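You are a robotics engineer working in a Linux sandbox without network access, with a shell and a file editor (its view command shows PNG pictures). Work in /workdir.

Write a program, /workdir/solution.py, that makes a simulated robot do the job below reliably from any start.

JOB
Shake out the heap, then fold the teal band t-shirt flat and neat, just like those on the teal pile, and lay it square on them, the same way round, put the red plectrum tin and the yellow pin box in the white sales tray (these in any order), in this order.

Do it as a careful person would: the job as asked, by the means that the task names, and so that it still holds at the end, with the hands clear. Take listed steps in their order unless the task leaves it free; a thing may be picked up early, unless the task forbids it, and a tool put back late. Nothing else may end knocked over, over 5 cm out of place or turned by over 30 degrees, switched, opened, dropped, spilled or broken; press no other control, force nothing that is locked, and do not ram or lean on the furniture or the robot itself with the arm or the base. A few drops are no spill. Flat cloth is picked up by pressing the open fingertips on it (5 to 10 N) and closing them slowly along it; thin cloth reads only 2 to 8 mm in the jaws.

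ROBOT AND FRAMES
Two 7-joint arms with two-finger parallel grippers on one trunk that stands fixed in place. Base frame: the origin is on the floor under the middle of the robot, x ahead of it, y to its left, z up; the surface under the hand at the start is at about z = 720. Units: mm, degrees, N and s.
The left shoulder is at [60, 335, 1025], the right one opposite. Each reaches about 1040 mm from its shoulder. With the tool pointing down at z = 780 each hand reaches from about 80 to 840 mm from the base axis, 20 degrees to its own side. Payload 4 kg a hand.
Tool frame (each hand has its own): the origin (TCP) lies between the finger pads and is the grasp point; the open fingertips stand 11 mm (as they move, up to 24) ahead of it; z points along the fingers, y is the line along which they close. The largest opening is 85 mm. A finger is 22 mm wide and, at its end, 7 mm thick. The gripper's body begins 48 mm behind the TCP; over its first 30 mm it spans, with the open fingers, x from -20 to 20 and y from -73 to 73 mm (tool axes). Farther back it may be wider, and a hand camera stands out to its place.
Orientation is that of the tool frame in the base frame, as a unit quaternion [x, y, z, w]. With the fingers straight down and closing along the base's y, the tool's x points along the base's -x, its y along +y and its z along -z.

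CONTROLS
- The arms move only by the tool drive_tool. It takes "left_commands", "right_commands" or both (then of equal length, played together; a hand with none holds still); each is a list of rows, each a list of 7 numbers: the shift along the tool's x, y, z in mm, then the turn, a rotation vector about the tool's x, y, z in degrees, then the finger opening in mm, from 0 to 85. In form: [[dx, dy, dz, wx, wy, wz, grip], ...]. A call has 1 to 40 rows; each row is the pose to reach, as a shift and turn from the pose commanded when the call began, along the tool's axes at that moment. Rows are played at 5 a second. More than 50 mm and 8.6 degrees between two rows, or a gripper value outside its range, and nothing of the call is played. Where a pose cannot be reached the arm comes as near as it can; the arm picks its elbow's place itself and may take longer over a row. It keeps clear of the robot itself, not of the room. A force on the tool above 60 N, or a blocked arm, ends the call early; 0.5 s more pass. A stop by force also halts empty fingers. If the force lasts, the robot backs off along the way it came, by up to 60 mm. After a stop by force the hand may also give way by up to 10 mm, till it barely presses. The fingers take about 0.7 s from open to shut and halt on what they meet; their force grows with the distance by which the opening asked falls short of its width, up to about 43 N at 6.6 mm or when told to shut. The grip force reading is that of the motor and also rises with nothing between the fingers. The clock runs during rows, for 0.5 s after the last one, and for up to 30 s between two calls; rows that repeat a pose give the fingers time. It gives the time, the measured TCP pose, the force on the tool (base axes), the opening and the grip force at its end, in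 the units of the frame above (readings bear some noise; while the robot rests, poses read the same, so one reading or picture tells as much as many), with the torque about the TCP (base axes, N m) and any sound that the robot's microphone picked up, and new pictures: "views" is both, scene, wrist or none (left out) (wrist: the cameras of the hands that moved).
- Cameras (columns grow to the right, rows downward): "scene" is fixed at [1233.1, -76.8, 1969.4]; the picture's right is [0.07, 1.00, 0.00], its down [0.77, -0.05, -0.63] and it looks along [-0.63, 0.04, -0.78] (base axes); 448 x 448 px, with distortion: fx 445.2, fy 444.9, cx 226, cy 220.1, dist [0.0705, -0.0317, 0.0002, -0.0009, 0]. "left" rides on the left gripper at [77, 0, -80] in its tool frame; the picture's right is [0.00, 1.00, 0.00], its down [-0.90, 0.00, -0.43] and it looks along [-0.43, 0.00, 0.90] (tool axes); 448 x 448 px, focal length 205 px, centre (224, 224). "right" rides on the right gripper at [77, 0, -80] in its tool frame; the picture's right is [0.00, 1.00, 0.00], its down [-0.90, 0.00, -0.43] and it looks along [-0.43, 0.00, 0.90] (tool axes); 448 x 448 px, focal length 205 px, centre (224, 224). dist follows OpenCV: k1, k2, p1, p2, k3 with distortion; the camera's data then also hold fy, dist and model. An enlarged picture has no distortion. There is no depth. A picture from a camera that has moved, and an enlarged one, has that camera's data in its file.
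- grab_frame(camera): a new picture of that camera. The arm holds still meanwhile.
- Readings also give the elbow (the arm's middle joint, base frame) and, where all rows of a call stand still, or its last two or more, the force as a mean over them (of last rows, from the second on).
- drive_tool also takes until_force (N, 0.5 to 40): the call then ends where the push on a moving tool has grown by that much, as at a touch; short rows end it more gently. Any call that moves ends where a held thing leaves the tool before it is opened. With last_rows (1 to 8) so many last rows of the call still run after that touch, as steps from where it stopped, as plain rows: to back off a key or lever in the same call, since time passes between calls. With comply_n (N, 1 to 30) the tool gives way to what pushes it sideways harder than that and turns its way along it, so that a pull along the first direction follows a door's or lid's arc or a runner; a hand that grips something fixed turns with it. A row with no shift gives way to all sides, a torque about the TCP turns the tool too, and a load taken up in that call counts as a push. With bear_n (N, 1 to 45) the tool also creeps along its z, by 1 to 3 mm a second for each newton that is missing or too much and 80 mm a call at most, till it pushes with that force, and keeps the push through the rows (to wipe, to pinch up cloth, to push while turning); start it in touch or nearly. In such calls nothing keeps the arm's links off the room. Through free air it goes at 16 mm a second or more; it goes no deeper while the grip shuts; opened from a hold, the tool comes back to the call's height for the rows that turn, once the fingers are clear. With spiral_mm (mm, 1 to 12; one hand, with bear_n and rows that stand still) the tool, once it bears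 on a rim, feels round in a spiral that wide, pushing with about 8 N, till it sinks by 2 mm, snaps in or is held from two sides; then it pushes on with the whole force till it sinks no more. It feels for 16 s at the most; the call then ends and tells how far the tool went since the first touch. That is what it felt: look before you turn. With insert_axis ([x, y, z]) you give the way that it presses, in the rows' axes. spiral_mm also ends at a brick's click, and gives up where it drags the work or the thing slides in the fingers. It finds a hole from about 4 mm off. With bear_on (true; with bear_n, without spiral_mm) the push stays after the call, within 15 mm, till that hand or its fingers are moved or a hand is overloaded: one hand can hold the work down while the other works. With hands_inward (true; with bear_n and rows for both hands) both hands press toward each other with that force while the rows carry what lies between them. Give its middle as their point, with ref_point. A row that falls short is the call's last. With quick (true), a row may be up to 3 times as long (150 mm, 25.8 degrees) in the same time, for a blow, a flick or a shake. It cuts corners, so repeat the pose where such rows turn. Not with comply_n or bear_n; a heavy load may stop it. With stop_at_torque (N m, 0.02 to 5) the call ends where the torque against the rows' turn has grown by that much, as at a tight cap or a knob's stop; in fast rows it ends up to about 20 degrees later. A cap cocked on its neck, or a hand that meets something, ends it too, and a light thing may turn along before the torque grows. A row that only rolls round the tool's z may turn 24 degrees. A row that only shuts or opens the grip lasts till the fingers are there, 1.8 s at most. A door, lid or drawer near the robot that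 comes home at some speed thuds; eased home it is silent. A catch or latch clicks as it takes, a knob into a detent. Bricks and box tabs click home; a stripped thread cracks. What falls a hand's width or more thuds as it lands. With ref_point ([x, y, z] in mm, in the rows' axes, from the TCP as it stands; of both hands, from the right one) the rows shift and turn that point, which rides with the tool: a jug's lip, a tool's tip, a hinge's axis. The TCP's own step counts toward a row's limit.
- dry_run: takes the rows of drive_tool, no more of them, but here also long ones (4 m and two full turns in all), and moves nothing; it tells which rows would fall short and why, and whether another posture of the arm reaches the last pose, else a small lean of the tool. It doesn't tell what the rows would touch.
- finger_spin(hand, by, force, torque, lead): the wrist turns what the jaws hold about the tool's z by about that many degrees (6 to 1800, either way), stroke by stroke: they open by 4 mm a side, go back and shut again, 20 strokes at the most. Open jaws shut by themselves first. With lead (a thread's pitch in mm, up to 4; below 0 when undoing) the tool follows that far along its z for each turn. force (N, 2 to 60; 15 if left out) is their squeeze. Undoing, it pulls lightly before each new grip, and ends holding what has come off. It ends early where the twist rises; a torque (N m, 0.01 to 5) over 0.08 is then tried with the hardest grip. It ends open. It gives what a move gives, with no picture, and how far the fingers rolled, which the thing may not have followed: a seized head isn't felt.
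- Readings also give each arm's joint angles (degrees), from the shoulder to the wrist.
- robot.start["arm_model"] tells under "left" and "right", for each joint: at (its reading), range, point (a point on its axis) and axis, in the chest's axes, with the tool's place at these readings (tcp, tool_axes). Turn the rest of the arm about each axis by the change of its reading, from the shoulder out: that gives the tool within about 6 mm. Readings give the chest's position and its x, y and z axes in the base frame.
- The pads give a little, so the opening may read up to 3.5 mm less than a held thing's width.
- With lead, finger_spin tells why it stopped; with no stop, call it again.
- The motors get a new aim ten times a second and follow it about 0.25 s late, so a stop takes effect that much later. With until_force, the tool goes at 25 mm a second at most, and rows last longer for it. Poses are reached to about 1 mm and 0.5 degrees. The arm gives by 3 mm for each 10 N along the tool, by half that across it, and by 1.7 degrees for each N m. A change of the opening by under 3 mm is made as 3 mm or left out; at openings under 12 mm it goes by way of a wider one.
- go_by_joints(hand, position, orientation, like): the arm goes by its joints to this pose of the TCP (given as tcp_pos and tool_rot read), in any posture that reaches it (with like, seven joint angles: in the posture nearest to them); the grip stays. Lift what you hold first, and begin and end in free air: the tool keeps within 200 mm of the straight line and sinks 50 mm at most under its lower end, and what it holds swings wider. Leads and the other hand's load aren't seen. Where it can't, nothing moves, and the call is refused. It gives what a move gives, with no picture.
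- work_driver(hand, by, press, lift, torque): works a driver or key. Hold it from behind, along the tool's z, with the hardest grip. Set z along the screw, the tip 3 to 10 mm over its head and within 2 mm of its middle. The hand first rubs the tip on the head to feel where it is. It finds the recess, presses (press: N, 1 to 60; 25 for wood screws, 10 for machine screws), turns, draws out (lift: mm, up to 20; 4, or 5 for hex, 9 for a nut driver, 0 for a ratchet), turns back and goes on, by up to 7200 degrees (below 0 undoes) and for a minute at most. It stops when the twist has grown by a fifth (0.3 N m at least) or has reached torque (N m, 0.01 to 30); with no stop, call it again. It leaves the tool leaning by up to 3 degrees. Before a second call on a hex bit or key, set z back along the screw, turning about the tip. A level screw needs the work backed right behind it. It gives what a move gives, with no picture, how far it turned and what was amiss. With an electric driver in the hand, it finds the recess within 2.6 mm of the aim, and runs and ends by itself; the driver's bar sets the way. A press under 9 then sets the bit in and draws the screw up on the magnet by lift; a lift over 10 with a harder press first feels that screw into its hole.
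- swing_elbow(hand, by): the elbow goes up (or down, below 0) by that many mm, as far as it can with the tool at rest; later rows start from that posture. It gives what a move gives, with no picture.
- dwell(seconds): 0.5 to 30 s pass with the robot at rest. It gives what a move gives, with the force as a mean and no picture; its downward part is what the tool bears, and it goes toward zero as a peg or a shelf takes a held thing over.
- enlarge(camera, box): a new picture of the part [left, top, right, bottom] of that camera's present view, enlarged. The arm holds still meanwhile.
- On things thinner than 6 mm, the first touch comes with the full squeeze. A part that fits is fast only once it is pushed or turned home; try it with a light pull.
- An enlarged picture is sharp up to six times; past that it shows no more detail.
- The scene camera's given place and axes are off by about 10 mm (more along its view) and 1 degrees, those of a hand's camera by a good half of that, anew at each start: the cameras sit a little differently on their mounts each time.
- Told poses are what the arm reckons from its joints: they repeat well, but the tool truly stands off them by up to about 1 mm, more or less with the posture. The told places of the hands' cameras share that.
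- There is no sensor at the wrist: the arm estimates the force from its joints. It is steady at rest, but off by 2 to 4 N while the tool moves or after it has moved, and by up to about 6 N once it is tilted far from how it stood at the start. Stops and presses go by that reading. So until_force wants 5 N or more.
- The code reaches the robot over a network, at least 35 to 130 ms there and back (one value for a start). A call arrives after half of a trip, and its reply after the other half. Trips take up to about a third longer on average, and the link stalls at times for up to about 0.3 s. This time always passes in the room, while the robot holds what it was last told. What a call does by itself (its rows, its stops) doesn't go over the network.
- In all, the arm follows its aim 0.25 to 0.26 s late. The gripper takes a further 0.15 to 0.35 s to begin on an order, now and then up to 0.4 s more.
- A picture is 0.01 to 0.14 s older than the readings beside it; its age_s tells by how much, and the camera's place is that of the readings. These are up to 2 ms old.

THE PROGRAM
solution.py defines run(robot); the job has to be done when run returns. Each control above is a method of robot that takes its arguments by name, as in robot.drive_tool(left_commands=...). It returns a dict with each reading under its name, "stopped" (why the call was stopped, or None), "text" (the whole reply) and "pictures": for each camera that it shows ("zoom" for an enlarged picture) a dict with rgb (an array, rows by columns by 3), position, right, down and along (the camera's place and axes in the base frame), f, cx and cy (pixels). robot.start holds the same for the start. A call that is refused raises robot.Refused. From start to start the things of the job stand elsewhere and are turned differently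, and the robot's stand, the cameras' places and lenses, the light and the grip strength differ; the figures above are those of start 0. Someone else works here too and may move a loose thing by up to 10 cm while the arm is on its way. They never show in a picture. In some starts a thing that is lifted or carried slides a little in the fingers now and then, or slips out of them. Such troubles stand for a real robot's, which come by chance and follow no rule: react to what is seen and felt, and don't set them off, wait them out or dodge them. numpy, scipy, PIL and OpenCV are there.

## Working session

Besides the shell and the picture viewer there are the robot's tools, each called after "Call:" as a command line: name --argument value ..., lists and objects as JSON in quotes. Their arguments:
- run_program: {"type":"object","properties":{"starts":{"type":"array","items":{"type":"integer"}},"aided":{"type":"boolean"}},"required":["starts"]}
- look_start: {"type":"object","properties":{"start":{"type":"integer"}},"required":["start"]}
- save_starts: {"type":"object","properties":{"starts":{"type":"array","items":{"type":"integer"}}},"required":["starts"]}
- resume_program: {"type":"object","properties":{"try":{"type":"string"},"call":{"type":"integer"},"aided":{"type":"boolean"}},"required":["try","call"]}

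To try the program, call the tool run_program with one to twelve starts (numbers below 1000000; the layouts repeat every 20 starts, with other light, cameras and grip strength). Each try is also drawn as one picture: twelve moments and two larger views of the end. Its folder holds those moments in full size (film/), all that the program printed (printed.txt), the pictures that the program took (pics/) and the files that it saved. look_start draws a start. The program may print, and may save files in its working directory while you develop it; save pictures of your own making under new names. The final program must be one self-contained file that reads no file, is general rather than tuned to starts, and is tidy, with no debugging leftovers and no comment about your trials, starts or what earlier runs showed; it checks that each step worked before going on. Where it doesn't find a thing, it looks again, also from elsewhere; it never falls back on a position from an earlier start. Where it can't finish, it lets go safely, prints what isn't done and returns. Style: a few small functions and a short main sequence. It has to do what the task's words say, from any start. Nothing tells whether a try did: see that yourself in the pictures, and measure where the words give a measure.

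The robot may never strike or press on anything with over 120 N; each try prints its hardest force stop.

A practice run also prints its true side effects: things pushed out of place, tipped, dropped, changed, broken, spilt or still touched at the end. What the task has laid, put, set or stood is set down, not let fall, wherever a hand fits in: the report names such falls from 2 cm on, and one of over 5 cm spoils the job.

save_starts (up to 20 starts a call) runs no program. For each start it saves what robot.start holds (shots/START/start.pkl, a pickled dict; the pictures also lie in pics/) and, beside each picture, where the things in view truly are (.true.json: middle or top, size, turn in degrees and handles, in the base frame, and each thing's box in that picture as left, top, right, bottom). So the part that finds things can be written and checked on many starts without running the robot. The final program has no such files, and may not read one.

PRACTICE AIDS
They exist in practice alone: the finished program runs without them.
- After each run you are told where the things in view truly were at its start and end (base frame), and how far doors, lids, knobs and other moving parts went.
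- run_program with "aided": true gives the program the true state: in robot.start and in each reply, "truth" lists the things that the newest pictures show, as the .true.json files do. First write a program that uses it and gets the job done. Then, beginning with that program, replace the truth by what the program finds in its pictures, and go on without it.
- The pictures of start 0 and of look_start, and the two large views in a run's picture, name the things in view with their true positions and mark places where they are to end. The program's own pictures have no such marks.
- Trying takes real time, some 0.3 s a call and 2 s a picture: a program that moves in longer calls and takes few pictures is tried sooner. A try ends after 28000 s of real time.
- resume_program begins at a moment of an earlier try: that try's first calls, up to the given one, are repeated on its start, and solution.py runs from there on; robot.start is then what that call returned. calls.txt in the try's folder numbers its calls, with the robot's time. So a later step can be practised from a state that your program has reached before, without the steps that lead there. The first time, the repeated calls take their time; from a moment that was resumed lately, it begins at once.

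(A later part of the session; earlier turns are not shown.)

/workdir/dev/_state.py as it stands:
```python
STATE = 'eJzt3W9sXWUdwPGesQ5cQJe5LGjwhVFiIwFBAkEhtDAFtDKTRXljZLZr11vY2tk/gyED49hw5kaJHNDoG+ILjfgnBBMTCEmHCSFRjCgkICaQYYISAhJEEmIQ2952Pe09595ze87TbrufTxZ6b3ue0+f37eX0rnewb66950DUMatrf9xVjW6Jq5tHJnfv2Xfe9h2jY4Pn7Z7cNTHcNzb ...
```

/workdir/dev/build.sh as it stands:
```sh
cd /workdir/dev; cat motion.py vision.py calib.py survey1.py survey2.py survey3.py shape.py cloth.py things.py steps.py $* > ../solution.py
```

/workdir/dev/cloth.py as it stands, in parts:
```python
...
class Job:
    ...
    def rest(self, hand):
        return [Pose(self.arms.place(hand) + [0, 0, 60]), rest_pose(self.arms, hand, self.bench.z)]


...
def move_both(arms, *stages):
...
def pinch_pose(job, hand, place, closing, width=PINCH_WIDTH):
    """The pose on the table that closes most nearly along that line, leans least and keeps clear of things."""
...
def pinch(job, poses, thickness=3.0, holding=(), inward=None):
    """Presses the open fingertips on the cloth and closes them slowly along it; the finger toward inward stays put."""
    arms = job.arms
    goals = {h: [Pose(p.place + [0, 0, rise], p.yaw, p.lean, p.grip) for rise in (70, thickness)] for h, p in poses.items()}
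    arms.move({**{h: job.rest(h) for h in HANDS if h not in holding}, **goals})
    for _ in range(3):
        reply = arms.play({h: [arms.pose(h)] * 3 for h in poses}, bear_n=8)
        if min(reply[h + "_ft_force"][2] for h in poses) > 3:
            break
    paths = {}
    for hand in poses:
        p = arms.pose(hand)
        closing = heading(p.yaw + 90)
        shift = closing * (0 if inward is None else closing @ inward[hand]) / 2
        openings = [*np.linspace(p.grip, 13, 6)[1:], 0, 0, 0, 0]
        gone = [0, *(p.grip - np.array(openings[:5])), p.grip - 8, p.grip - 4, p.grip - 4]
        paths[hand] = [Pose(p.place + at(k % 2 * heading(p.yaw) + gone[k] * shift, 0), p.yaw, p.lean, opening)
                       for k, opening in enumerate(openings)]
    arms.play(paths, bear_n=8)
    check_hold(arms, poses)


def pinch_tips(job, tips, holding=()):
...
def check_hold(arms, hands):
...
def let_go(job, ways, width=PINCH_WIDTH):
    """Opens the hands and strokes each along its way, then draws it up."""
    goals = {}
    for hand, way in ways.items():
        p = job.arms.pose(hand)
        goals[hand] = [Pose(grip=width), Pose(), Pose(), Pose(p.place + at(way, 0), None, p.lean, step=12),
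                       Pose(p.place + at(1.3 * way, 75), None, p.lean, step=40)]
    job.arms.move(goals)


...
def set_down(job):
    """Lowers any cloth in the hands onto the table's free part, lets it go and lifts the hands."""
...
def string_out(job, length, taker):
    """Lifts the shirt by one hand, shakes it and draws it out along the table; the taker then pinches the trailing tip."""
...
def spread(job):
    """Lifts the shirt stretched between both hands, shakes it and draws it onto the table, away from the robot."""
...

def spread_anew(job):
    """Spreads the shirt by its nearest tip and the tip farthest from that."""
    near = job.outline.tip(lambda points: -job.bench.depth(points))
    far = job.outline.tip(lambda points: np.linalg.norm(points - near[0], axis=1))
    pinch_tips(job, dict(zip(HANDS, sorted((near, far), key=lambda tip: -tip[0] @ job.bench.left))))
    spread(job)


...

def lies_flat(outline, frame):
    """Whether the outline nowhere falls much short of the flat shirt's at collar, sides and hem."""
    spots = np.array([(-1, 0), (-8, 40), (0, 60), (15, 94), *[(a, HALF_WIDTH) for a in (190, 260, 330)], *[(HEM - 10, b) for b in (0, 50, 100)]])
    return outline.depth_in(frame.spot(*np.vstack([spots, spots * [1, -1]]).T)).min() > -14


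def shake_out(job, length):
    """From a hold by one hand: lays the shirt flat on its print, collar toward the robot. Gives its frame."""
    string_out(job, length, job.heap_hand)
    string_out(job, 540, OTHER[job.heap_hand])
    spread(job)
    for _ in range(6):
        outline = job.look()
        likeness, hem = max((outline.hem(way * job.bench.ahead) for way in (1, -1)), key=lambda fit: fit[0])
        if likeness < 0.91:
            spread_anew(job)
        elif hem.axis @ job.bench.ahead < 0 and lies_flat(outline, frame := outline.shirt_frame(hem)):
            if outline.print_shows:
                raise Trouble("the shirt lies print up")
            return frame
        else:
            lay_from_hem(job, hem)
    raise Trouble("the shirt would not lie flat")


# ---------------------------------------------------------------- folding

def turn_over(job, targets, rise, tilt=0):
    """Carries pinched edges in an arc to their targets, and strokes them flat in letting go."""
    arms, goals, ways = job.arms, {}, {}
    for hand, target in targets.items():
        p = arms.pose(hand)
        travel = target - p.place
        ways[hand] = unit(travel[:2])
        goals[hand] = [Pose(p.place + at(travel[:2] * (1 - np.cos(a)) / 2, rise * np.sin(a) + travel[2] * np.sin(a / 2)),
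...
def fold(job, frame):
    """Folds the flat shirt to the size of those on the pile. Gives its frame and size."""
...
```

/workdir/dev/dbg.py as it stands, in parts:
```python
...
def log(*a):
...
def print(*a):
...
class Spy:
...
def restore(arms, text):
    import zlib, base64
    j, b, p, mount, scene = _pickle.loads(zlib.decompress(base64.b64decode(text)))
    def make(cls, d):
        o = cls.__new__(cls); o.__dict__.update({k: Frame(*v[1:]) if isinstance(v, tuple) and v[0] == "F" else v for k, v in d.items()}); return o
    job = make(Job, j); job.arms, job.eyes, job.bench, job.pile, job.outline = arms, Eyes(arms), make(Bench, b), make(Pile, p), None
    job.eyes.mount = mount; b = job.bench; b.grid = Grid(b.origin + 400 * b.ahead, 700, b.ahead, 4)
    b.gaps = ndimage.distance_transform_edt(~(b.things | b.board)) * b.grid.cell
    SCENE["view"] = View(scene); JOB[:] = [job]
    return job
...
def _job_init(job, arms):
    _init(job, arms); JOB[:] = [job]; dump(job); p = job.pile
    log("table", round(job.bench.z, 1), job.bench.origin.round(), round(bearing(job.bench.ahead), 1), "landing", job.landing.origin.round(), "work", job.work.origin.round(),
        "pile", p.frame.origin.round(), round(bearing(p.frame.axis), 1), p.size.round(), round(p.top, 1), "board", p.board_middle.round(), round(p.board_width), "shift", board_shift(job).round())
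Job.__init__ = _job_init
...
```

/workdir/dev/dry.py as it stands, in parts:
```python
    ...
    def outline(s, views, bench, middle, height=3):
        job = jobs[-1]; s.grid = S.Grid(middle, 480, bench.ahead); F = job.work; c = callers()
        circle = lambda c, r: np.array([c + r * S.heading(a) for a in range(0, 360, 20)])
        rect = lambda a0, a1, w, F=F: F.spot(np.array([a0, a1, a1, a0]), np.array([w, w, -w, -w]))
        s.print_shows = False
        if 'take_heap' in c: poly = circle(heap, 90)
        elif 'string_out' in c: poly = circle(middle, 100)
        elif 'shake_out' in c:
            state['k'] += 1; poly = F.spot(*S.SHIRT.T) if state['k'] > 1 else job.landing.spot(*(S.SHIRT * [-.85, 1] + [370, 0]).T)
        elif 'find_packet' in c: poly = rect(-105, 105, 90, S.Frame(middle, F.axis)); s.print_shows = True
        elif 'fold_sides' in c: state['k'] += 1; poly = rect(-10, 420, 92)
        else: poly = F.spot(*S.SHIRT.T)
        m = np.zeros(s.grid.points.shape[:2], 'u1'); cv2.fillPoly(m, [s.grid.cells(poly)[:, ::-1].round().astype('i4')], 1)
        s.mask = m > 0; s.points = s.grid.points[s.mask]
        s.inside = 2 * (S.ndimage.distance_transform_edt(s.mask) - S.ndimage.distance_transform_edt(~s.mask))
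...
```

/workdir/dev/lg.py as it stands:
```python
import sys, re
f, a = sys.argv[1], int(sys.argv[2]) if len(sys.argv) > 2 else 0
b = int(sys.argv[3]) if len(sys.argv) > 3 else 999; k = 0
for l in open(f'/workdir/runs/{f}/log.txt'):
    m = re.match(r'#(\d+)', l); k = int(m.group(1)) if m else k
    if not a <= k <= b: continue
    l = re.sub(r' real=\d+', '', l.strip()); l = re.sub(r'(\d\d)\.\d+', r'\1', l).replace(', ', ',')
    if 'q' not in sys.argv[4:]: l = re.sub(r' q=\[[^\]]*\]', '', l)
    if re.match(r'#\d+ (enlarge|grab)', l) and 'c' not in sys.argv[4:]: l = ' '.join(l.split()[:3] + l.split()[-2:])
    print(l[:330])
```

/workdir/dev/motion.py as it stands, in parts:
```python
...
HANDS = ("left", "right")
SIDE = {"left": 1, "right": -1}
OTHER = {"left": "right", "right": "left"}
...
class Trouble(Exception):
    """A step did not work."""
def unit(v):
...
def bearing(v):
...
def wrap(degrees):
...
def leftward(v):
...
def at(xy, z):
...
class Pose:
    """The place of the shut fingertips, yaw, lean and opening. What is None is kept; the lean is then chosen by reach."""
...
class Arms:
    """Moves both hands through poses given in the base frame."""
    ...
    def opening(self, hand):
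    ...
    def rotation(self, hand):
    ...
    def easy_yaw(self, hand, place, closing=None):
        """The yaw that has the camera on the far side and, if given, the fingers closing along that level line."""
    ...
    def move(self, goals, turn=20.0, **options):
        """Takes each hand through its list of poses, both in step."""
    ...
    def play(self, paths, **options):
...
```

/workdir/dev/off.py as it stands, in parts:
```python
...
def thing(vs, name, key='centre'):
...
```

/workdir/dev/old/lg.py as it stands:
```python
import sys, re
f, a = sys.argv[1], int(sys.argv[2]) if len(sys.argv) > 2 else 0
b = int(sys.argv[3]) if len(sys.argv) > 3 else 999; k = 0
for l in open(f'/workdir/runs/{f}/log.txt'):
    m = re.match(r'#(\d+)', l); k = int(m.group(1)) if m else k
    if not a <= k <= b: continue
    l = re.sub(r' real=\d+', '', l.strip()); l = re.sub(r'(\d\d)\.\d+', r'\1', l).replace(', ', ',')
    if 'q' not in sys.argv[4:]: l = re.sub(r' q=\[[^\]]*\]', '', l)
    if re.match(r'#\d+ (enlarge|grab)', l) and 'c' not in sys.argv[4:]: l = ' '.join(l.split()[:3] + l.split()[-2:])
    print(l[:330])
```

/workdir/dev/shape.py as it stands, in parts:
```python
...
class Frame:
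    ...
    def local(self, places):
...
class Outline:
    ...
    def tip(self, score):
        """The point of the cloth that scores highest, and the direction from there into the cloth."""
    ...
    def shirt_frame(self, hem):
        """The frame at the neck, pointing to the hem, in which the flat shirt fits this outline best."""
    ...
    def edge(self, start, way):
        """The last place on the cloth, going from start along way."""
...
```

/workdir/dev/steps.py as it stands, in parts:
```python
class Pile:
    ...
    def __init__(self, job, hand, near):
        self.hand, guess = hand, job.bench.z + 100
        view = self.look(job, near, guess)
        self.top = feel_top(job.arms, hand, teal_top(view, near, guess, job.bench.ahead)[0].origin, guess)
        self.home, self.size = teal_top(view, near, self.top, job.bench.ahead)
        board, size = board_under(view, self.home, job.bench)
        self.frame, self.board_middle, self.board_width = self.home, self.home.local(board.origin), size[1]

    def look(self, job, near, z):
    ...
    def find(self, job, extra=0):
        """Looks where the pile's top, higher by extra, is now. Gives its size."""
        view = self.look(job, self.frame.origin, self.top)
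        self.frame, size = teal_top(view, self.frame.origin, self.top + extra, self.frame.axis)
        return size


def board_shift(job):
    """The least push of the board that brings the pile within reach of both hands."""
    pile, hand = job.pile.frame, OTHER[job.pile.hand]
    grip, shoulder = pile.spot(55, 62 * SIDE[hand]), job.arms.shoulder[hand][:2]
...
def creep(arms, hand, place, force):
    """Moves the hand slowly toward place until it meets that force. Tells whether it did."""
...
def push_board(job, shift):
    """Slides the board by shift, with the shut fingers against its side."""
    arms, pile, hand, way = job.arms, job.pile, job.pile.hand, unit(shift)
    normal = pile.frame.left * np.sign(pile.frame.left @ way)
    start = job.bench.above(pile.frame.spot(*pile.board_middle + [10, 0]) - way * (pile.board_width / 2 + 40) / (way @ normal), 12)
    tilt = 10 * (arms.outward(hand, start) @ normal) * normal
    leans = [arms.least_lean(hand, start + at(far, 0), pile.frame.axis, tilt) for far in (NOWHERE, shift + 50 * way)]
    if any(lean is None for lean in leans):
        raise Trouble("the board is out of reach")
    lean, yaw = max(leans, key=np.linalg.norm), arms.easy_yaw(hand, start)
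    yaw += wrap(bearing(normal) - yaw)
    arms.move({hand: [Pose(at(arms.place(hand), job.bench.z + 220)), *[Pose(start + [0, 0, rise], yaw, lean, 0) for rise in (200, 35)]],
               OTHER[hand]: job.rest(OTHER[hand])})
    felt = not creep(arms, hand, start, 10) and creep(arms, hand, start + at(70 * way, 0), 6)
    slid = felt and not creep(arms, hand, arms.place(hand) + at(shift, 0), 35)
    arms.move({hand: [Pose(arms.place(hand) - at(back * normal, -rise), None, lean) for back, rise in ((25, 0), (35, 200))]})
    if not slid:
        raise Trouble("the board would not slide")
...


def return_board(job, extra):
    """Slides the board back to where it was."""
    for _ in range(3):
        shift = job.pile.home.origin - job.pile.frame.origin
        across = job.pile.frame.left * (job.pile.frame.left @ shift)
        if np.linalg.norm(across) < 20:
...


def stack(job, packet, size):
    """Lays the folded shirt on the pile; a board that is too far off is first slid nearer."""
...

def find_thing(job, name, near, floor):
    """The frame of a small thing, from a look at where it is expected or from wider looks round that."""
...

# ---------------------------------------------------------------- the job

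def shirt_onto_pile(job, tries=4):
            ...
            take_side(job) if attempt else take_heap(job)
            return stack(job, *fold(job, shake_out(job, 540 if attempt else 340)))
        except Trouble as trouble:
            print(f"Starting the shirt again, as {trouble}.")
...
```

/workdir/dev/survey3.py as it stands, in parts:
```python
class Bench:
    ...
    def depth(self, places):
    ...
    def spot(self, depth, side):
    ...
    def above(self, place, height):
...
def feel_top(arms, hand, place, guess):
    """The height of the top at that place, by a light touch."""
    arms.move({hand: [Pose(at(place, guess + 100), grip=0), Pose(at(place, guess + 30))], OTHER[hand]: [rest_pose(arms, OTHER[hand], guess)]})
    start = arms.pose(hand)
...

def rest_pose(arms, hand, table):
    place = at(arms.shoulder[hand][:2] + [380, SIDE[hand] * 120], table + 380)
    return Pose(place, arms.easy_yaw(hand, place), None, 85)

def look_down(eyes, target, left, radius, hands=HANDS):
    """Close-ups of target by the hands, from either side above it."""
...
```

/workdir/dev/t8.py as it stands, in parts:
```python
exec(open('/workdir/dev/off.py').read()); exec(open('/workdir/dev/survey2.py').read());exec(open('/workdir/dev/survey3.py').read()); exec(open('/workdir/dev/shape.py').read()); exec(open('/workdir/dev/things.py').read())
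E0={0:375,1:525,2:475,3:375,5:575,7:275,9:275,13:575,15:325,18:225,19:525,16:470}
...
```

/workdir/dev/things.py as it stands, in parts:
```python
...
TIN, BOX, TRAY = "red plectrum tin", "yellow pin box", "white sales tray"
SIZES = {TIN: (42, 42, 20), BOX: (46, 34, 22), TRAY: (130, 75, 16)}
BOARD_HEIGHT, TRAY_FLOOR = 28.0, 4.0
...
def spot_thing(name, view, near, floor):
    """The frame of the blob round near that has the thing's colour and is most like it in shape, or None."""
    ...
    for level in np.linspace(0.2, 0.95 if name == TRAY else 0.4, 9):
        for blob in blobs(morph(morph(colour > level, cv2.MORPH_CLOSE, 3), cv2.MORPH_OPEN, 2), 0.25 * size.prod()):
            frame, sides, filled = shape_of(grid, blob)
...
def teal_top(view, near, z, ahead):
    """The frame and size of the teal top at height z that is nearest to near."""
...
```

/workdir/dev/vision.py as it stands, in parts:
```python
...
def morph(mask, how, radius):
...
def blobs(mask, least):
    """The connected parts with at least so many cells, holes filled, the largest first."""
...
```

```bash
cd /workdir; python - <<'E'
p='dev/cloth.py'; s=open(p).read()
s=s.replace('''    for _ in range(3):
        reply = arms.play({h: [arms.pose(h)] * 3 for h in poses}, bear_n=8)
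''','''    press = dict(bear_n=8, insert_axis=unit(sum(arms.rotation(h).inv().apply([0, 0, -1]) for h in poses)).tolist())
    for _ in range(3):
        reply = arms.play({h: [arms.pose(h)] * 3 for h in poses}, **press)
''').replace("arms.play(paths, bear_n=8)","arms.play(paths, **press)")
s=s.replace("rest_pose(self.arms, hand, self.bench.z)]","rest_pose(self.arms, hand, self.bench.above(self.bench.origin, 0))]")
a=s.index("def spread_anew"); b=s.index("def lies_flat")
s=s[:a]+'''def spread_by(job, tips):
    pinch_tips(job, dict(zip(HANDS, sorted(tips, key=lambda tip: -tip[0] @ job.bench.left))))
    spread(job)


def lay_from_hem(job, hem):
    """Lifts the shirt by the corners of its hem and lays it out on its other face, collar first, away from the robot."""
    arms, bench, poses = job.arms, job.bench, {}
    for hand in HANDS:
        corner, _ = job.outline.tip(lambda points: hem.local(points) @ [-1, SIDE[hand]] - 1000 * (hem.local(points)[:, 0] > 120))
        place = job.outline.edge(corner + 60 * hem.axis - 18 * SIDE[hand] * hem.left, -hem.axis) + 12 * hem.axis
        poses[hand] = pinch_pose(job, hand, place, hem.axis)
    pinch(job, poses, inward={h: hem.axis for h in HANDS})
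    line = arms.place("left")[:2] - arms.place("right")[:2]
    half, turn = np.linalg.norm(line) / 2, wrap(bearing(job.work.left) - bearing(line))

    def both(along, height, step=60):
        return {h: Pose(bench.above(job.work.spot(along, SIDE[h] * half), height), poses[h].yaw + turn, step=step) for h in HANDS}

    move_both(arms, {h: Pose(arms.place(h) + at(60 * hem.axis, 120), step=50) for h in HANDS}, both(30, 450),
              both(-36, 450, 20), *[both(-36, 450)] * 3, both(-26, 425, 30), both(339, 62), both(383, 28, 25))
    check_hold(arms, HANDS)
    let_go(job, {h: 30 * job.work.axis for h in HANDS}, 24)


'''+s[b:]
a=s.index("def shake_out"); b=s.index("# ---------------------------------------------------------------- folding")
s=s[:a]+'''def shake_out(job, length):
    """From a hold by one hand: works along to two opposite tips of the shirt and spreads it between them."""
    string_out(job, length, job.heap_hand)
    string_out(job, 540, OTHER[job.heap_hand])
    spread(job)


def lay_flat(job):
    """Lays the spread shirt flat on its print, collar toward the robot. Gives its frame."""
    bench = job.bench
    for _ in range(8):
        outline = job.look()
        likeness, hem = max((outline.hem(way * bench.ahead) for way in (1, -1)), key=lambda fit: fit[0])
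        if likeness < 0.91:
            near = outline.tip(lambda points: -bench.depth(points))
            spread_by(job, (near, outline.tip(lambda points: np.linalg.norm(points - near[0], axis=1))))
        elif hem.axis @ bench.ahead > 0:
            lay_from_hem(job, hem)
        elif outline.print_shows:
            raise Trouble("the shirt lies print up")
        elif lies_flat(outline, frame := outline.shirt_frame(hem)):
            return frame
        else:
            spread_by(job, [outline.tip(lambda points: frame.local(points) @ [-0.5, side]) for side in (1, -1)])
    raise Trouble("the shirt would not lie flat")


'''+s[b:]
s=s.replace('''        goals[hand] = [Pose(grip=width), Pose(), Pose(), Pose(p.place + at(way, 0), None, p.lean, step=12),
                       Pose(p.place + at(1.3 * way, 75), None, p.lean, step=40)]''','''        goals[hand] = [Pose(grip=width), Pose(), Pose(), Pose(p.place + at(way, 0), None, p.lean, step=12),
                       Pose(p.place + at(way, 75), None, p.lean, step=40)]''')
open(p,'w').write(s)

p='dev/survey3.py'; s=open(p).read()
s=s.replace("[rest_pose(arms, OTHER[hand], guess)]","[rest_pose(arms, OTHER[hand], at(place, guess))]")
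s=s.replace('''def rest_pose(arms, hand, table):
    place = at(arms.shoulder[hand][:2] + [380, SIDE[hand] * 120], table + 380)
''','''def rest_pose(arms, hand, busy):
    """High up on the hand's own side, well away from a place on the table where the other hand works."""
    side = SIDE[hand] * max(SIDE[hand] * arms.shoulder[hand][1] + 120, SIDE[hand] * busy[1] + 500)
    place = np.array([arms.shoulder[hand][0] + 380, side, busy[2] + 380])
''')
open(p,'w').write(s)

p='dev/things.py'; s=open(p).read()
s=s.replace("blobs(morph(morph(colour > level, cv2.MORPH_CLOSE, 3), cv2.MORPH_OPEN, 2), 0.25 * size.prod())","blobs(morph(ndimage.binary_fill_holes(morph(colour > level, cv2.MORPH_CLOSE, 3)), cv2.MORPH_OPEN, 3), 0.25 * size.prod())")
open(p,'w').write(s)

p='dev/steps.py'; s=open(p).read()
s=s.replace("self.frame, self.board_middle, self.board_width = self.home, self.home.local(board.origin), size[1]","self.frame, self.board_middle, self.board_size = self.home, self.home.local(board.origin), size")
s=s.replace("pile.board_width / 2","pile.board_size[1] / 2")
s=s.replace('''        self.frame, size = teal_top(view, self.frame.origin, self.top + extra, self.frame.axis)
        return size
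''','''        self.frame, size = teal_top(view, self.frame.origin, self.top + extra, self.frame.axis)
        return size

    def floor(self, bench, place):
        """The height of the board or the table, whichever is under that place."""
        return bench.z + BOARD_HEIGHT * (np.abs(self.frame.local(place) - self.board_middle) < self.board_size / 2).all()
''')
a=s.index("def find_thing"); b=s.index("# ---------------------------------------------------------------- the job")
s=s[:a]+'''def find_thing(job, name, near):
    """The frame of a small thing, from a look at where it is expected or from wider looks round that."""
    pile = job.pile
    for along, side, radius in ((0, 0, 130), (-60, 0, 220), (0, 110, 220), (0, -110, 220), (110, 0, 220)):
        target = near + along * pile.frame.axis + side * pile.frame.left
        view = look_down(job.eyes, job.bench.above(target, BOARD_HEIGHT + 15), pile.frame.left, radius, [pile.hand])[0]
        frame = spot_thing(name, view, near, pile.floor(job.bench, near))
        if frame is not None:
            return spot_thing(name, view, frame.origin, pile.floor(job.bench, frame.origin)) or frame
    raise Trouble(f"the {name} is not in sight")


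def grip_pose(job, place, height, closing, opening):
    """Fingers that close along that line and lean toward the pile, so that the camera stays clear of it."""
    ahead = leftward(closing) * np.sign(leftward(closing) @ job.pile.frame.axis)
    return Pose(at(place, job.pile.floor(job.bench, place) + height), job.arms.easy_yaw(job.pile.hand, place, closing), 22 * ahead, opening)


def check_thing(job, name):
    if abs(job.arms.opening(job.pile.hand) - SIZES[name][1] + 1) > 4:
        raise Trouble(f"the {name} is not in the fingers")


def take_thing(job, name, frame):
    arms, hand, width = job.arms, job.pile.hand, SIZES[name][1]
    pose = grip_pose(job, frame.origin, 7, job.pile.frame.left if name == TIN else frame.left, width + 12)
    arms.move({hand: [Pose(pose.place + [0, 0, rise], pose.yaw, pose.lean, pose.grip) for rise in (90, 25)]})
    if creep(arms, hand, pose.place, 8) and arms.place(hand)[2] > pose.place[2] + 6:
        raise Trouble(f"the fingers met something at the {name}")
    arms.move({hand: [Pose(grip=width - 8)] * 4})
    check_thing(job, name)


def lay_in_tray(job, name, tray, end):
    """Carries the thing low over the rim to that end of the tray and sets it down by touch."""
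    arms, hand = job.arms, job.pile.hand
    pose = grip_pose(job, tray.spot(end * (47 - SIZES[name][1] / 2), 0), TRAY_FLOOR + 7, tray.axis, None)
    high = max(pose.place[2] + 22, arms.place(hand)[2] + 8)
    arms.move({hand: [Pose(at(arms.place(hand), high), None, arms.pose(hand).lean, step=20), Pose(at(pose.place, high), pose.yaw, pose.lean, step=30)]})
    check_thing(job, name)
    creep(arms, hand, pose.place - [0, 0, 4], 6)


def release(job):
    """Sets down what the fingers hold, opens them a little and lifts them away."""
    arms, hand = job.arms, job.pile.hand
    if arms.opening(hand) > arms.grip[hand] + 3 and arms.reading[hand + "_ft_force"][2] < 4:
        creep(arms, hand, at(arms.place(hand), job.pile.floor(job.bench, arms.place(hand)) + 3), 6)
    p = arms.pose(hand)
    arms.move({hand: [Pose(grip=min(85, arms.opening(hand) + 8))] * 4 + [Pose(p.place + [0, 0, rise], None, p.lean, step=30) for rise in (30, 110)]})


def in_tray(name, thing, tray):
    return (np.abs(tray.local(thing.origin)) < np.array(SIZES[TRAY][:2]) / 2 - SIZES[name][1] / 2 + 2).all()


def fill_tray(job):
    """Puts the tin at the tray's far end and the box at the other, each until it is seen to lie there."""
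    near = dict.fromkeys((TRAY, TIN, BOX), job.pile.frame.spot(-165, 0))
    for _ in range(8):
        seen = {name: find_thing(job, name, place) for name, place in near.items()}
        near = {name: frame.origin for name, frame in seen.items()}
        missing = [name for name in (TIN, BOX) if not in_tray(name, seen[name], seen[TRAY])]
        if not missing:
            return
        name = missing[0]
        end = -np.sign(seen[TRAY].local(near[BOX if name == TIN else TIN])[0])
        try:
            take_thing(job, name, find_thing(job, name, near[name]))
            lay_in_tray(job, name, seen[TRAY], end)
            near[name] = near[TRAY]
        except Trouble as trouble:
            print(f"Trying again, as {trouble}.")
        release(job)
    raise Trouble("the tin and the box are not both in the tray")


'''+s[b:]
s=s.replace('''            return stack(job, *fold(job, shake_out(job, 540 if attempt else 340)))''','''            shake_out(job, 540 if attempt else 340)
            return stack(job, *fold(job, lay_flat(job)))''')
open(p,'w').write(s)
p='dev/dbg.py'; s=open(p).read()
s=s.replace("round(p.board_width)","p.board_size.round()")
s=s.replace('''    j, b, p, mount, scene = _pickle.loads(zlib.decompress(base64.b64decode(text)))
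''','''    key = str(list(arms.reading["left_tcp_pos"])), str(list(arms.reading["right_tcp_pos"]))
    text = max(text, key=lambda t: (key[0] in t[0]) + (key[1] in t[0]))[1]
    j, b, p, mount, scene = _pickle.loads(zlib.decompress(base64.b64decode(text)))
    p.setdefault("board_size", np.array([320, p.get("board_width", 0)]))
''')
open(p,'w').write(s)
open('dev/state.py','w').write('''import sys, zlib, base64, re
open('/workdir/dev/_state.py','w').write('STATE = %r\\n' % [(''.join(re.findall(r' [lr] (\\[[^\\]]*\\])', open(f'/workdir/runs/{r}/log.txt').read())), base64.b64encode(zlib.compress(open(f'/workdir/runs/{r}/bench.pkl','rb').read())).decode()) for r in sys.argv[1:]])
''')
p='dev/dry.py'; s=open(p).read()
s=s.replace("elif 'shake_out' in c:","elif 'lay_flat' in c:")
open(p,'w').write(s)
E
sh dev/build.sh; python dev/dry.py 0 5 9 13 18 2>&1 | cut -c1-200 | grep -v "folded shirt measures" | head -40
cat > dev/e2.py <<'E'
def run(robot):
    robot = Spy(robot); job = restore(Arms(robot), STATE)
    try:
        stack(job, *fold(job, lay_flat(job))); return_board(job, 15)
    except Trouble as t: print("GAVE UP", t); set_down(job)
    job.arms.move({h: job.rest(h) for h in HANDS})
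E
python dev/state.py 022_start0 022_start5 022_start7; sh dev/build.sh dbg.py _state.py e2.py; sed -n 44,48p runs/022_start0/calls.txt | cut -c1-150
```

```text
    red plectrum tin [ 446. -535.]
    yellow pin box [ 446. -479.]
0 done t 202 work [404. -24.] depth 30.0 landing [451. -81.] shift [0. 0.]
    red plectrum tin [ 673. -583.]
    yellow pin box [ 675. -527.]
5 done t 235 work [595.  14.] depth 30.0 landing [595. -76.] shift [-65. 200.]
    red plectrum tin [ 422. -845.]
    yellow pin box [ 406. -791.]
9 done t 233 work [ 351. -265.] depth 75.0 landing [ 351. -305.] shift [-50. 141.]
    red plectrum tin [ 693. -562.]
    yellow pin box [ 679. -508.]
13 done t 228 work [601.  -8.] depth 30.0 landing [631. -38.] shift [-41. 113.]
    red plectrum tin [ 301. -320.]
    yellow pin box [ 307. -264.]
18 done t 204 work [341. 186.] depth 120.0 landing [356. 116.] shift [0. 0.]
44 77.5 s drive_tool
45 80.0 s drive_tool
46 82.6 s drive_tool
47 82.6 s enlarge
48 82.7 s enlarge
```

Call:
resume_program --try "runs/022_start0" --call 46 --aided true

```text
start 0: the program ran to its end; ended at 190 s after 55 calls; force stops 0; side effects: none; picture: runs/024_start0/film.png
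truly, at the start (base frame, mm): teal band t-shirt middle [496.0, 383.0, 751.0], its own corners (two of the hem, then the upper outer ends) [[521.0, 320.0, 722.0], [497.0, 374.0, 721.0], [577.0, 446.0, 721.0], [444.0, 307.0, 721.0]], the middle of its top edge [472.0, 482.0, 722.0], 20% lying open; red plectrum tin middle [440.0, -403.0, 758.0], turned -90.0 degrees; tray top [446.0, -507.0, 752.0], turned -90.0 degrees; yellow pin box middle [443.0, -335.0, 759.0], turned -90.0 degrees; folded teal t-shirt middle [610.0, -447.0, 800.0], turned -90.0 degrees; folded teal t-shirt middle [617.0, -441.0, 779.0], turned -89.0 degrees; folded teal t-shirt middle [610.0, -450.0, 758.0], turned -92.0 degrees; black merch board middle [564.0, -446.0, 734.0], turned -90.0 degrees; white sales tray middle [446.0, -507.0, 756.0], turned -90.0 degrees; blue lead plug middle [670.0, 247.0, 727.0], turned -178.0 degrees; blue lead plug middle [740.0, 247.0, 727.0], turned -1.0 degrees; blue jack lead middle [706.0, 400.0, 724.0]; red lead plug middle [820.0, 247.0, 727.0], turned -1.0 degrees
truly, at the end (base frame, mm): teal band t-shirt middle [599.0, -1.0, 734.0], its own corners (two of the hem, then the upper outer ends) [[696.0, 18.0, 727.0], [699.0, -88.0, 742.0], [622.0, 37.0, 734.0], [536.0, 62.0, 747.0]], the middle of its top edge [677.0, 17.0, 756.0], 32% lying open; red plectrum tin middle [440.0, -403.0, 758.0], turned -90.0 degrees; tray top [446.0, -507.0, 752.0], turned -90.0 degrees; yellow pin box middle [443.0, -335.0, 759.0], turned -90.0 degrees; white sales tray middle [446.0, -507.0, 756.0], turned -90.0 degrees; folded teal t-shirt middle [610.0, -447.0, 800.0], turned -90.0 degrees; folded teal t-shirt middle [617.0, -442.0, 779.0], turned -89.0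 degrees; folded teal t-shirt middle [610.0, -450.0, 758.0], turned -92.0 degrees; black merch board middle [564.0, -446.0, 734.0], turned -90.0 degrees
The folded shirt measures 198 x 242 mm, those on the pile 209 x 176 mm.
GAVE UP the folded shirt is not like those on the pile
```

Call:
resume_program --try "runs/022_start5" --call 46 --aided true

```text
start 5: the program ran to its end; ended at 273 s after 81 calls; force stops 0; side effects: none; picture: runs/025_start5/film.png
truly, at the start (base frame, mm): teal band t-shirt middle [669.0, 402.0, 751.0], its own corners (two of the hem, then the upper outer ends) [[669.0, 334.0, 722.0], [667.0, 393.0, 721.0], [768.0, 433.0, 721.0], [593.0, 350.0, 721.0]], the middle of its top edge [681.0, 502.0, 722.0], 21% lying open; red plectrum tin middle [672.0, -451.0, 758.0], turned -93.0 degrees; tray top [674.0, -555.0, 752.0], turned -93.0 degrees; yellow pin box middle [678.0, -383.0, 759.0], turned -93.0 degrees; white sales tray middle [674.0, -555.0, 756.0], turned -93.0 degrees
truly, at the end (base frame, mm): teal band t-shirt middle [738.0, -52.0, 724.0], its own corners (two of the hem, then the upper outer ends) [[547.0, 116.0, 692.0], [557.0, -203.0, 701.0], [789.0, -247.0, 740.0], [820.0, 165.0, 748.0]], the middle of its top edge [761.0, -64.0, 726.0], 67% lying open; red plectrum tin middle [672.0, -451.0, 758.0], turned -93.0 degrees; tray top [674.0, -555.0, 752.0], turned -93.0 degrees; yellow pin box middle [678.0, -383.0, 759.0], turned -93.0 degrees; white sales tray middle [674.0, -555.0, 756.0], turned -93.0 degrees
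truly, parts that move: badge press plunger slides from 0 (shut) to 31 (open) mm: -0 at the start, -0 to -0 on the way, -0 at the end; tester test button slides from 0 (shut) to 3 (open) mm: -0 at the start, -0 to -0 on the way, -0 at the end
GAVE UP the shirt would not lie flat
```

```bash
cd /workdir; for r in 024_start0 025_start5; do grep -E "^(likeness|flat|PRINT|found|box)" runs/$r/log.txt | tr '\n' ';' | cut -c1-1500; echo; grep -E "enlarge (left|scene)" runs/$r/log.txt | awk '{print $1,$3,$NF}' | tr '\n' ' '; echo; done
cat > dev/lefts.sh <<'E'
# lefts.sh RUN [pattern]: the left camera's pictures
for k in $(grep -E "enlarge left.*${2}" /workdir/runs/$1/log.txt | awk '{print substr($1,2)}'); do printf "runs/$1/pic%03d.pkl " $k; done
E
rm -f v/b.png; python dev/ortho.py v/b.png 4 280 1.4 $(sh dev/lefts.sh 024_start0) $(sh dev/lefts.sh 025_start5 | cut -d' ' -f1-5)
```

```text
likeness 1.01 [ 1. -0.];likeness 0.59 [-1.  0.];likeness 0.92 [ 1. -0.];likeness 1.01 [-1.  0.];flat True [399.   3.] -0.6 print False;box [613.  13.] 4.4 [427. 187.];box [609.   2.] 3.9 [198. 242.];PRINT The folded shirt measures 198 x 242 mm, those on the pile 209 x 176 mm.;PRINT GAVE UP the folded shirt is not like those on the pile;

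#2 left @lay_flat/look #10 left @lay_flat/look #18 left @fold/fold_sides/look #26 left @fold/fold_sides/look #34 left @fold/fold_sides/look #42 left @fold/fold_sides/look #50 scene @fold/snap #52 left @fold/find_packet/look 
likeness 1.01 [ 1. -0.];likeness 0.93 [-1.  0.];likeness 1.0 [ 1. -0.];likeness 1.01 [-1.  0.];flat False [551.   7.] -0.8 print False;likeness 0.94 [ 1. -0.];likeness 0.98 [-1.  0.];flat False [507. -95.] 6.4 print False;likeness 0.92 [ 1. -0.];likeness 0.97 [-1.  0.];flat False [559.  26.] -13.5 print False;likeness 1.01 [ 1. -0.];likeness 0.83 [-1.  0.];likeness 1.0 [ 1. -0.];likeness 1.01 [-1.  0.];flat False [550.   1.] -0.0 print False;likeness 0.89 [ 1. -0.];likeness 0.91 [-1.  0.];flat False [ 543. -127.] 17.2 print False;likeness 0.72 [ 1. -0.];likeness 0.49 [-1.  0.];PRINT GAVE UP the shirt would not lie flat;

#2 left @lay_flat/look #10 left @lay_flat/look #21 left @lay_flat/look #31 left @lay_flat/look #42 left @lay_flat/look #50 left @lay_flat/look #61 left @lay_flat/look #71 left @lay_flat/look 
```

View /workdir/v/b.png

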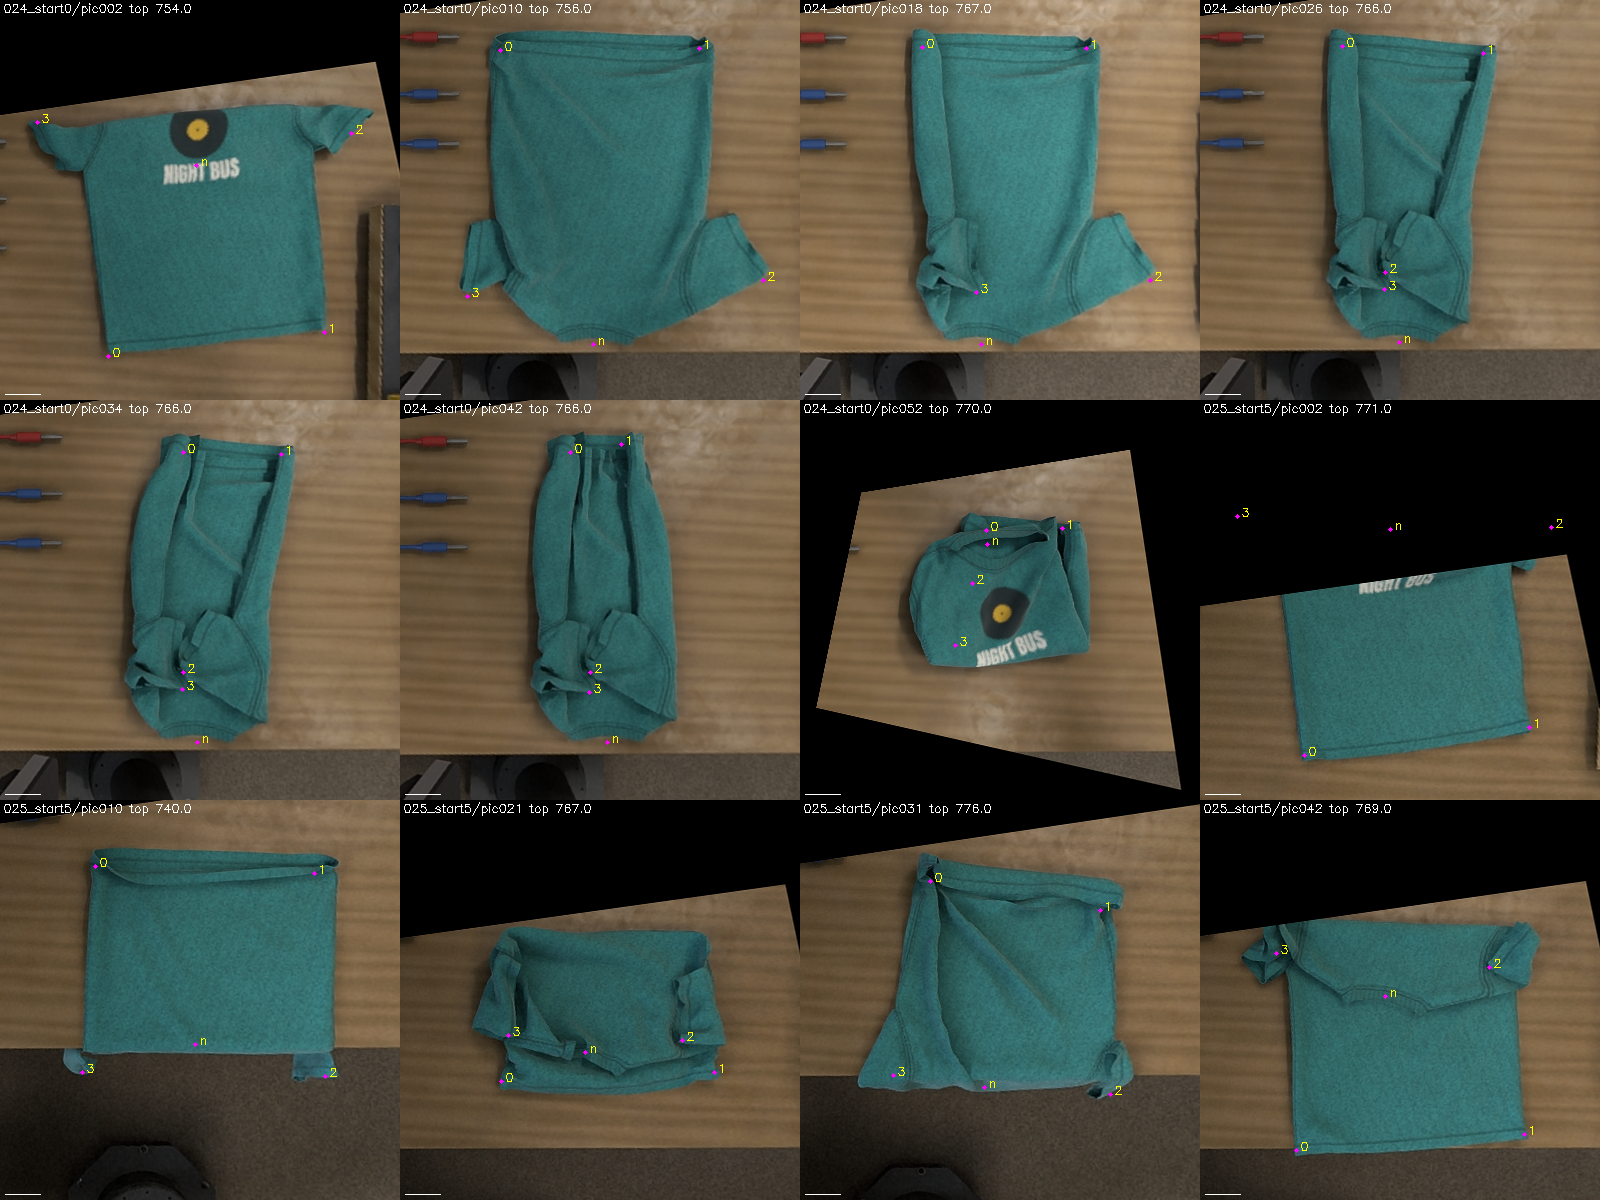

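```bash
cd /workdir; python dev/lg.py 025_start5 1 11 c q; python dev/lg.py 024_start0 3 53 c | grep -v "enlarge right" | cut -c1-230
```

```text
#1 t=93 n=3 l [538,146,1143] F[0.0,0.8,0.2] o=85 q=[-18,26,-50,68,6,80,-26] r [534,-140,1141] F[1.1,1.3,0.2] o=85 q=[-12,22,-38,69,-1,79,-23] @lay_flat/look
#2 enlarge left [[654,52,722],[693,-263,731],[973,-294,733],[989,145,729]] [971,-68,727] 0.71 771 @lay_flat/look
#3 enlarge right [[654,52,722],[693,-263,731],[973,-294,733],[989,145,729]] [971,-68,727] 0.71 771 @lay_flat/look
likeness 1.01 [ 1. -0.]
likeness 0.93 [-1.  0.]
#4 t=96 n=7 l [673,25,747] F[1.0,1.0,0.5] o=36 q=[14,76,-47,42,47,75,38] r [706,-245,748] F[-0.8,0.8,1.2] o=35 q=[-8,70,-42,54,42,68,70] @lay_flat/lay_from_hem/pinch
#5 t=98 n=3 l [673,24,743] F[0.7,1.2,6.4] o=36 q=[14,76,-46,42,47,74,38] r [707,-244,745] F[-0.8,1.4,5.1] o=36 q=[-7,71,-42,54,42,68,70] @lay_flat/lay_from_hem/pinch
#6 t=101 n=9 l [688,25,745] F[-2.5,-0.3,8.7] o=2.9 q=[15,78,-46,36,46,77,42] r [722,-243,746] F[-3.5,1.0,8.7] o=4.4 q=[-6,72,-41,48,42,70,72] @lay_flat/lay_from_hem/pinch
#7 t=109 n=32 l [783,138,763] F[-0.9,0.5,0.9] o=2.9 q=[6,78,-48,30,49,74,63] r [779,-135,766] F[-1.6,0.6,0.6] o=4.4 q=[7,76,-38,32,40,71,63] @lay_flat/lay_from_hem
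#8 t=113 n=8 l [810,138,838] F[0.4,-0.7,0.5] o=24 q=[4,72,-48,32,48,71,63] r [808,-135,840] F[-2.0,2.2,0.8] o=24 q=[6,71,-41,30,41,72,64] @lay_flat/lay_from_hem/let_go
#9 t=116 n=6 l [538,145,1139] F[-0.7,-0.4,1.3] o=85 q=[-12,23,-37,69,-1,79,-21] r [533,-139,1140] F[-0.3,2.0,1.3] o=85 q=[-1,19,-20,70,-9,79,-17] @lay_flat/look
#10 enlarge left [[814,158,740],[804,-149,738],[520,-164,608],[525,176,618]] [565,17,551] 0.61 740 @lay_flat/look
#11 enlarge right [[814,158,740],[804,-149,738],[520,-164,608],[525,176,618]] [565,17,551] 0.61 740 @lay_flat/look
likeness 1.0 [ 1. -0.]
likeness 1.01 [-1.  0.]
flat False [551.   7.] -0.8 print False
likeness 1.01 [ 1. -0.]
likeness 0.59 [-1.  0.]
#4 t=88 n=6 l [537,34,746] F[-0.9,1.1,-0.4] o=36 r [563,-227,747] F[-1.3,-0.9,0.6] o=36 @lay_flat/lay_from_hem/pinch
#5 t=89 n=3 l [539,34,743] F[-1.0,2.6,7.8] o=36 r [563,-227,744] F[-2.1,-1.0,7.0] o=36 @lay_flat/lay_from_hem/pinch
#6 t=91 n=9 l [552,34,745] F[-2.4,0.4,7.6] o=4.4 r [579,-226,746] F[-3.6,-1.9,9.3] o=3.6 @lay_flat/lay_from_hem/pinch
#7 t=99 n=30 l [784,133,765] F[-1.3,-0.4,-1.2] o=4.0 r [780,-131,765] F[0.1,0.1,-0.3] o=3.2 @lay_flat/lay_from_hem
#8 t=101 n=8 l [810,134,839] F[0.1,0.2,0.0] o=24 r [807,-132,841] F[0.1,-1.1,0.3] o=24 @lay_flat/lay_from_hem/let_go
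#9 t=104 n=6 l [537,147,1140] F[0.2,-0.5,0.2] o=85 r [534,-138,1140] F[-0.1,-0.1,0.1] o=84 @lay_flat/look
#10 enlarge left [[805,139,739],[807,-139,739],[482,-229,727],[460,186,724]] [393,9.0,725] 0.91 756 @lay_flat/look
likeness 0.92 [ 1. -0.]
likeness 1.01 [-1.  0.]
flat True [399.   3.] -0.6 print False
#12 t=107 n=8 l [499,179,747] F[-1.0,-0.8,-0.3] o=36 r [437,-540,1126] F[0.4,-1.9,0.3] o=84 @fold/fold_sides/fold_sleeve/pinch_side/pinch
#13 t=108 n=3 l [499,179,744] F[-2.5,-1.0,8.1] o=36 @fold/fold_sides/fold_sleeve/pinch_side/pinch
#14 t=111 n=9 l [500,164,745] F[-1.3,2.5,7.5] o=4.0 @fold/fold_sides/fold_sleeve/pinch_side/pinch
#15 t=113 n=8 l [498,34,759] F[-1.2,0.4,0.1] o=2.8 @fold/fold_sides/fold_sleeve/turn_over
#16 t=116 n=8 l [497,4.9,834] F[-1.8,-0.5,-1.3] o=23 @fold/fold_sides/fold_sleeve/turn_over/let_go
#17 t=118 n=5 l [537,145,1140] F[-0.3,1.3,-1.2] o=85 r [535,-139,1141] F[0.8,0.6,0.0] o=84 @fold/fold_sides/look
#18 enlarge left [[808,90,727],[807,-139,740],[482,-229,727],[466,15,740]] [393,8.0,722] 0.76 767 @fold/fold_sides/look
#20 t=122 n=8 l [438,455,1122] F[-0.2,1.0,-0.6] o=85 r [496,-217,746] F[-0.1,-1.4,-1.0] o=35 @fold/fold_sides/fold_sleeve/pinch_side/pinch
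#21 t=123 n=3 r [497,-217,744] F[-2.1,-1.9,9.6] o=36 @fold/fold_sides/fold_sleeve/pinch_side/pinch
#22 t=126 n=9 r [498,-202,745] F[-1.8,-2.1,9.3] o=4.0 @fold/fold_sides/fold_sleeve/pinch_side/pinch
#23 t=128 n=10 r [498,11,758] F[-0.1,-2.8,1.0] o=4.0 @fold/fold_sides/fold_sleeve/turn_over
#24 t=131 n=8 r [498,41,833] F[-0.4,-0.7,0.6] o=24 @fold/fold_sides/fold_sleeve/turn_over/let_go
#25 t=133 n=5 l [537,149,1141] F[0.7,-0.3,-1.0] o=85 r [533,-136,1141] F[0.7,0.5,-0.3] o=85 @fold/fold_sides/look
#26 enlarge left [[808,87,727],[798,-110,732],[491,27,745],[468,29,740]] [394,8.0,723] 0.58 766 @fold/fold_sides/look
#28 t=137 n=8 l [791,92,748] F[0.2,0.0,-0.1] o=36 r [437,-542,1122] F[-0.6,-1.8,-0.4] o=85 @fold/fold_sides/fold_corner/pinch_side/pinch
#29 t=138 n=3 l [793,90,746] F[-1.5,-0.4,6.4] o=36 @fold/fold_sides/fold_corner/pinch_side/pinch
#30 t=141 n=9 l [793,75,747] F[-2.2,1.2,8.7] o=4.4 @fold/fold_sides/fold_corner/pinch_side/pinch
#31 t=143 n=8 l [787,60,750] F[-0.9,-0.6,0.9] o=4.4 @fold/fold_sides/fold_corner/turn_over
#32 t=146 n=8 l [778,29,822] F[-0.5,0.6,-0.7] o=24 @fold/fold_sides/fold_corner/turn_over/let_go
#33 t=149 n=5 l [537,145,1140] F[0.4,0.2,-0.9] o=84 r [533,-143,1140] F[-0.5,-0.1,0.5] o=85 @fold/fold_sides/look
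#34 enlarge left [[800,27,727],[797,-110,732],[491,27,745],[468,29,740]] [394,8.0,723] 0.55 766 @fold/fold_sides/look
#36 t=152 n=8 l [434,454,1125] F[-0.3,0.4,0.1] o=84 r [771,-109,748] F[-0.9,-2.4,0.1] o=36 @fold/fold_sides/fold_corner/pinch_side/pinch
#37 t=153 n=3 r [774,-106,745] F[-1.8,-1.6,7.2] o=36 @fold/fold_sides/fold_corner/pinch_side/pinch
#38 t=156 n=9 r [775,-94,746] F[-0.2,-3.1,8.0] o=4.8 @fold/fold_sides/fold_corner/pinch_side/pinch
#39 t=158 n=8 r [782,-58,748] F[-0.4,-2.7,3.1] o=4.8 @fold/fold_sides/fold_corner/turn_over
#40 t=162 n=8 r [789,-29,822] F[0.1,-0.4,-0.5] o=23 @fold/fold_sides/fold_corner/turn_over/let_go
#41 t=164 n=5 l [537,148,1141] F[1.3,-1.1,-1.5] o=84 r [534,-138,1142] F[-0.7,-0.9,0.1] o=84 @fold/fold_sides/look
#42 enlarge left [[806,53,727],[817,-18,743],[498,25,743],[470,27,741]] [399,2.0,725] 0.53 766 @fold/fold_sides/look
box [613.  13.] 4.4 [427. 187.]
#44 t=167 n=6 l [424,80,752] F[0.9,-0.2,0.2] o=40 r [430,-81,752] F[-0.1,-0.9,-0.9] o=39 @fold/fold_in_half/pinch
#45 t=169 n=3 l [425,79,745] F[-0.7,0.5,4.6] o=40 r [432,-81,746] F[0.7,0.9,7.3] o=40 @fold/fold_in_half/pinch
#46 t=171 n=9 l [442,79,747] F[-2.8,-0.1,8.6] o=2.4 r [448,-79,749] F[-2.3,1.2,8.7] o=4.4 @fold/fold_in_half/pinch
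#47 t=173 n=6 l [302,70,749] F[0.6,0.0,-1.2] o=2.4 r [309,-91,751] F[-0.9,-0.7,0.4] o=4.4 @fold/fold_in_half
#48 t=177 n=14 l [677,105,765] F[-1.2,-0.4,-1.1] o=2.4 r [688,-68,766] F[-1.6,0.1,0.6] o=4.4 @fold/fold_in_half/turn_over
#49 t=181 n=8 l [705,109,840] F[-0.3,0.5,-0.5] o=24 r [715,-68,840] F[0.4,-1.4,0.8] o=24 @fold/fold_in_half/turn_over/let_go
#50 enlarge scene [[696,18,727],[699,-88,742],[622,37,734],[536,62,747]] [677,17,756] 0.32 770 @fold/snap
#51 t=184 n=7 l [518,146,1018] F[-0.6,-0.3,-0.5] o=85 r [514,-124,1017] F[-0.8,-1.5,0.8] o=84 @fold/find_packet/look
#52 enlarge left [[696,18,727],[699,-88,742],[622,37,734],[536,62,747]] [677,17,756] 0.32 770 @fold/find_packet/look
box [609.   2.] 3.9 [198. 242.]
PRINT The folded shirt measures 198 x 242 mm,those on the pile 209 x 176 mm.
PRINT GAVE UP the folded shirt is not like those on the pile
```

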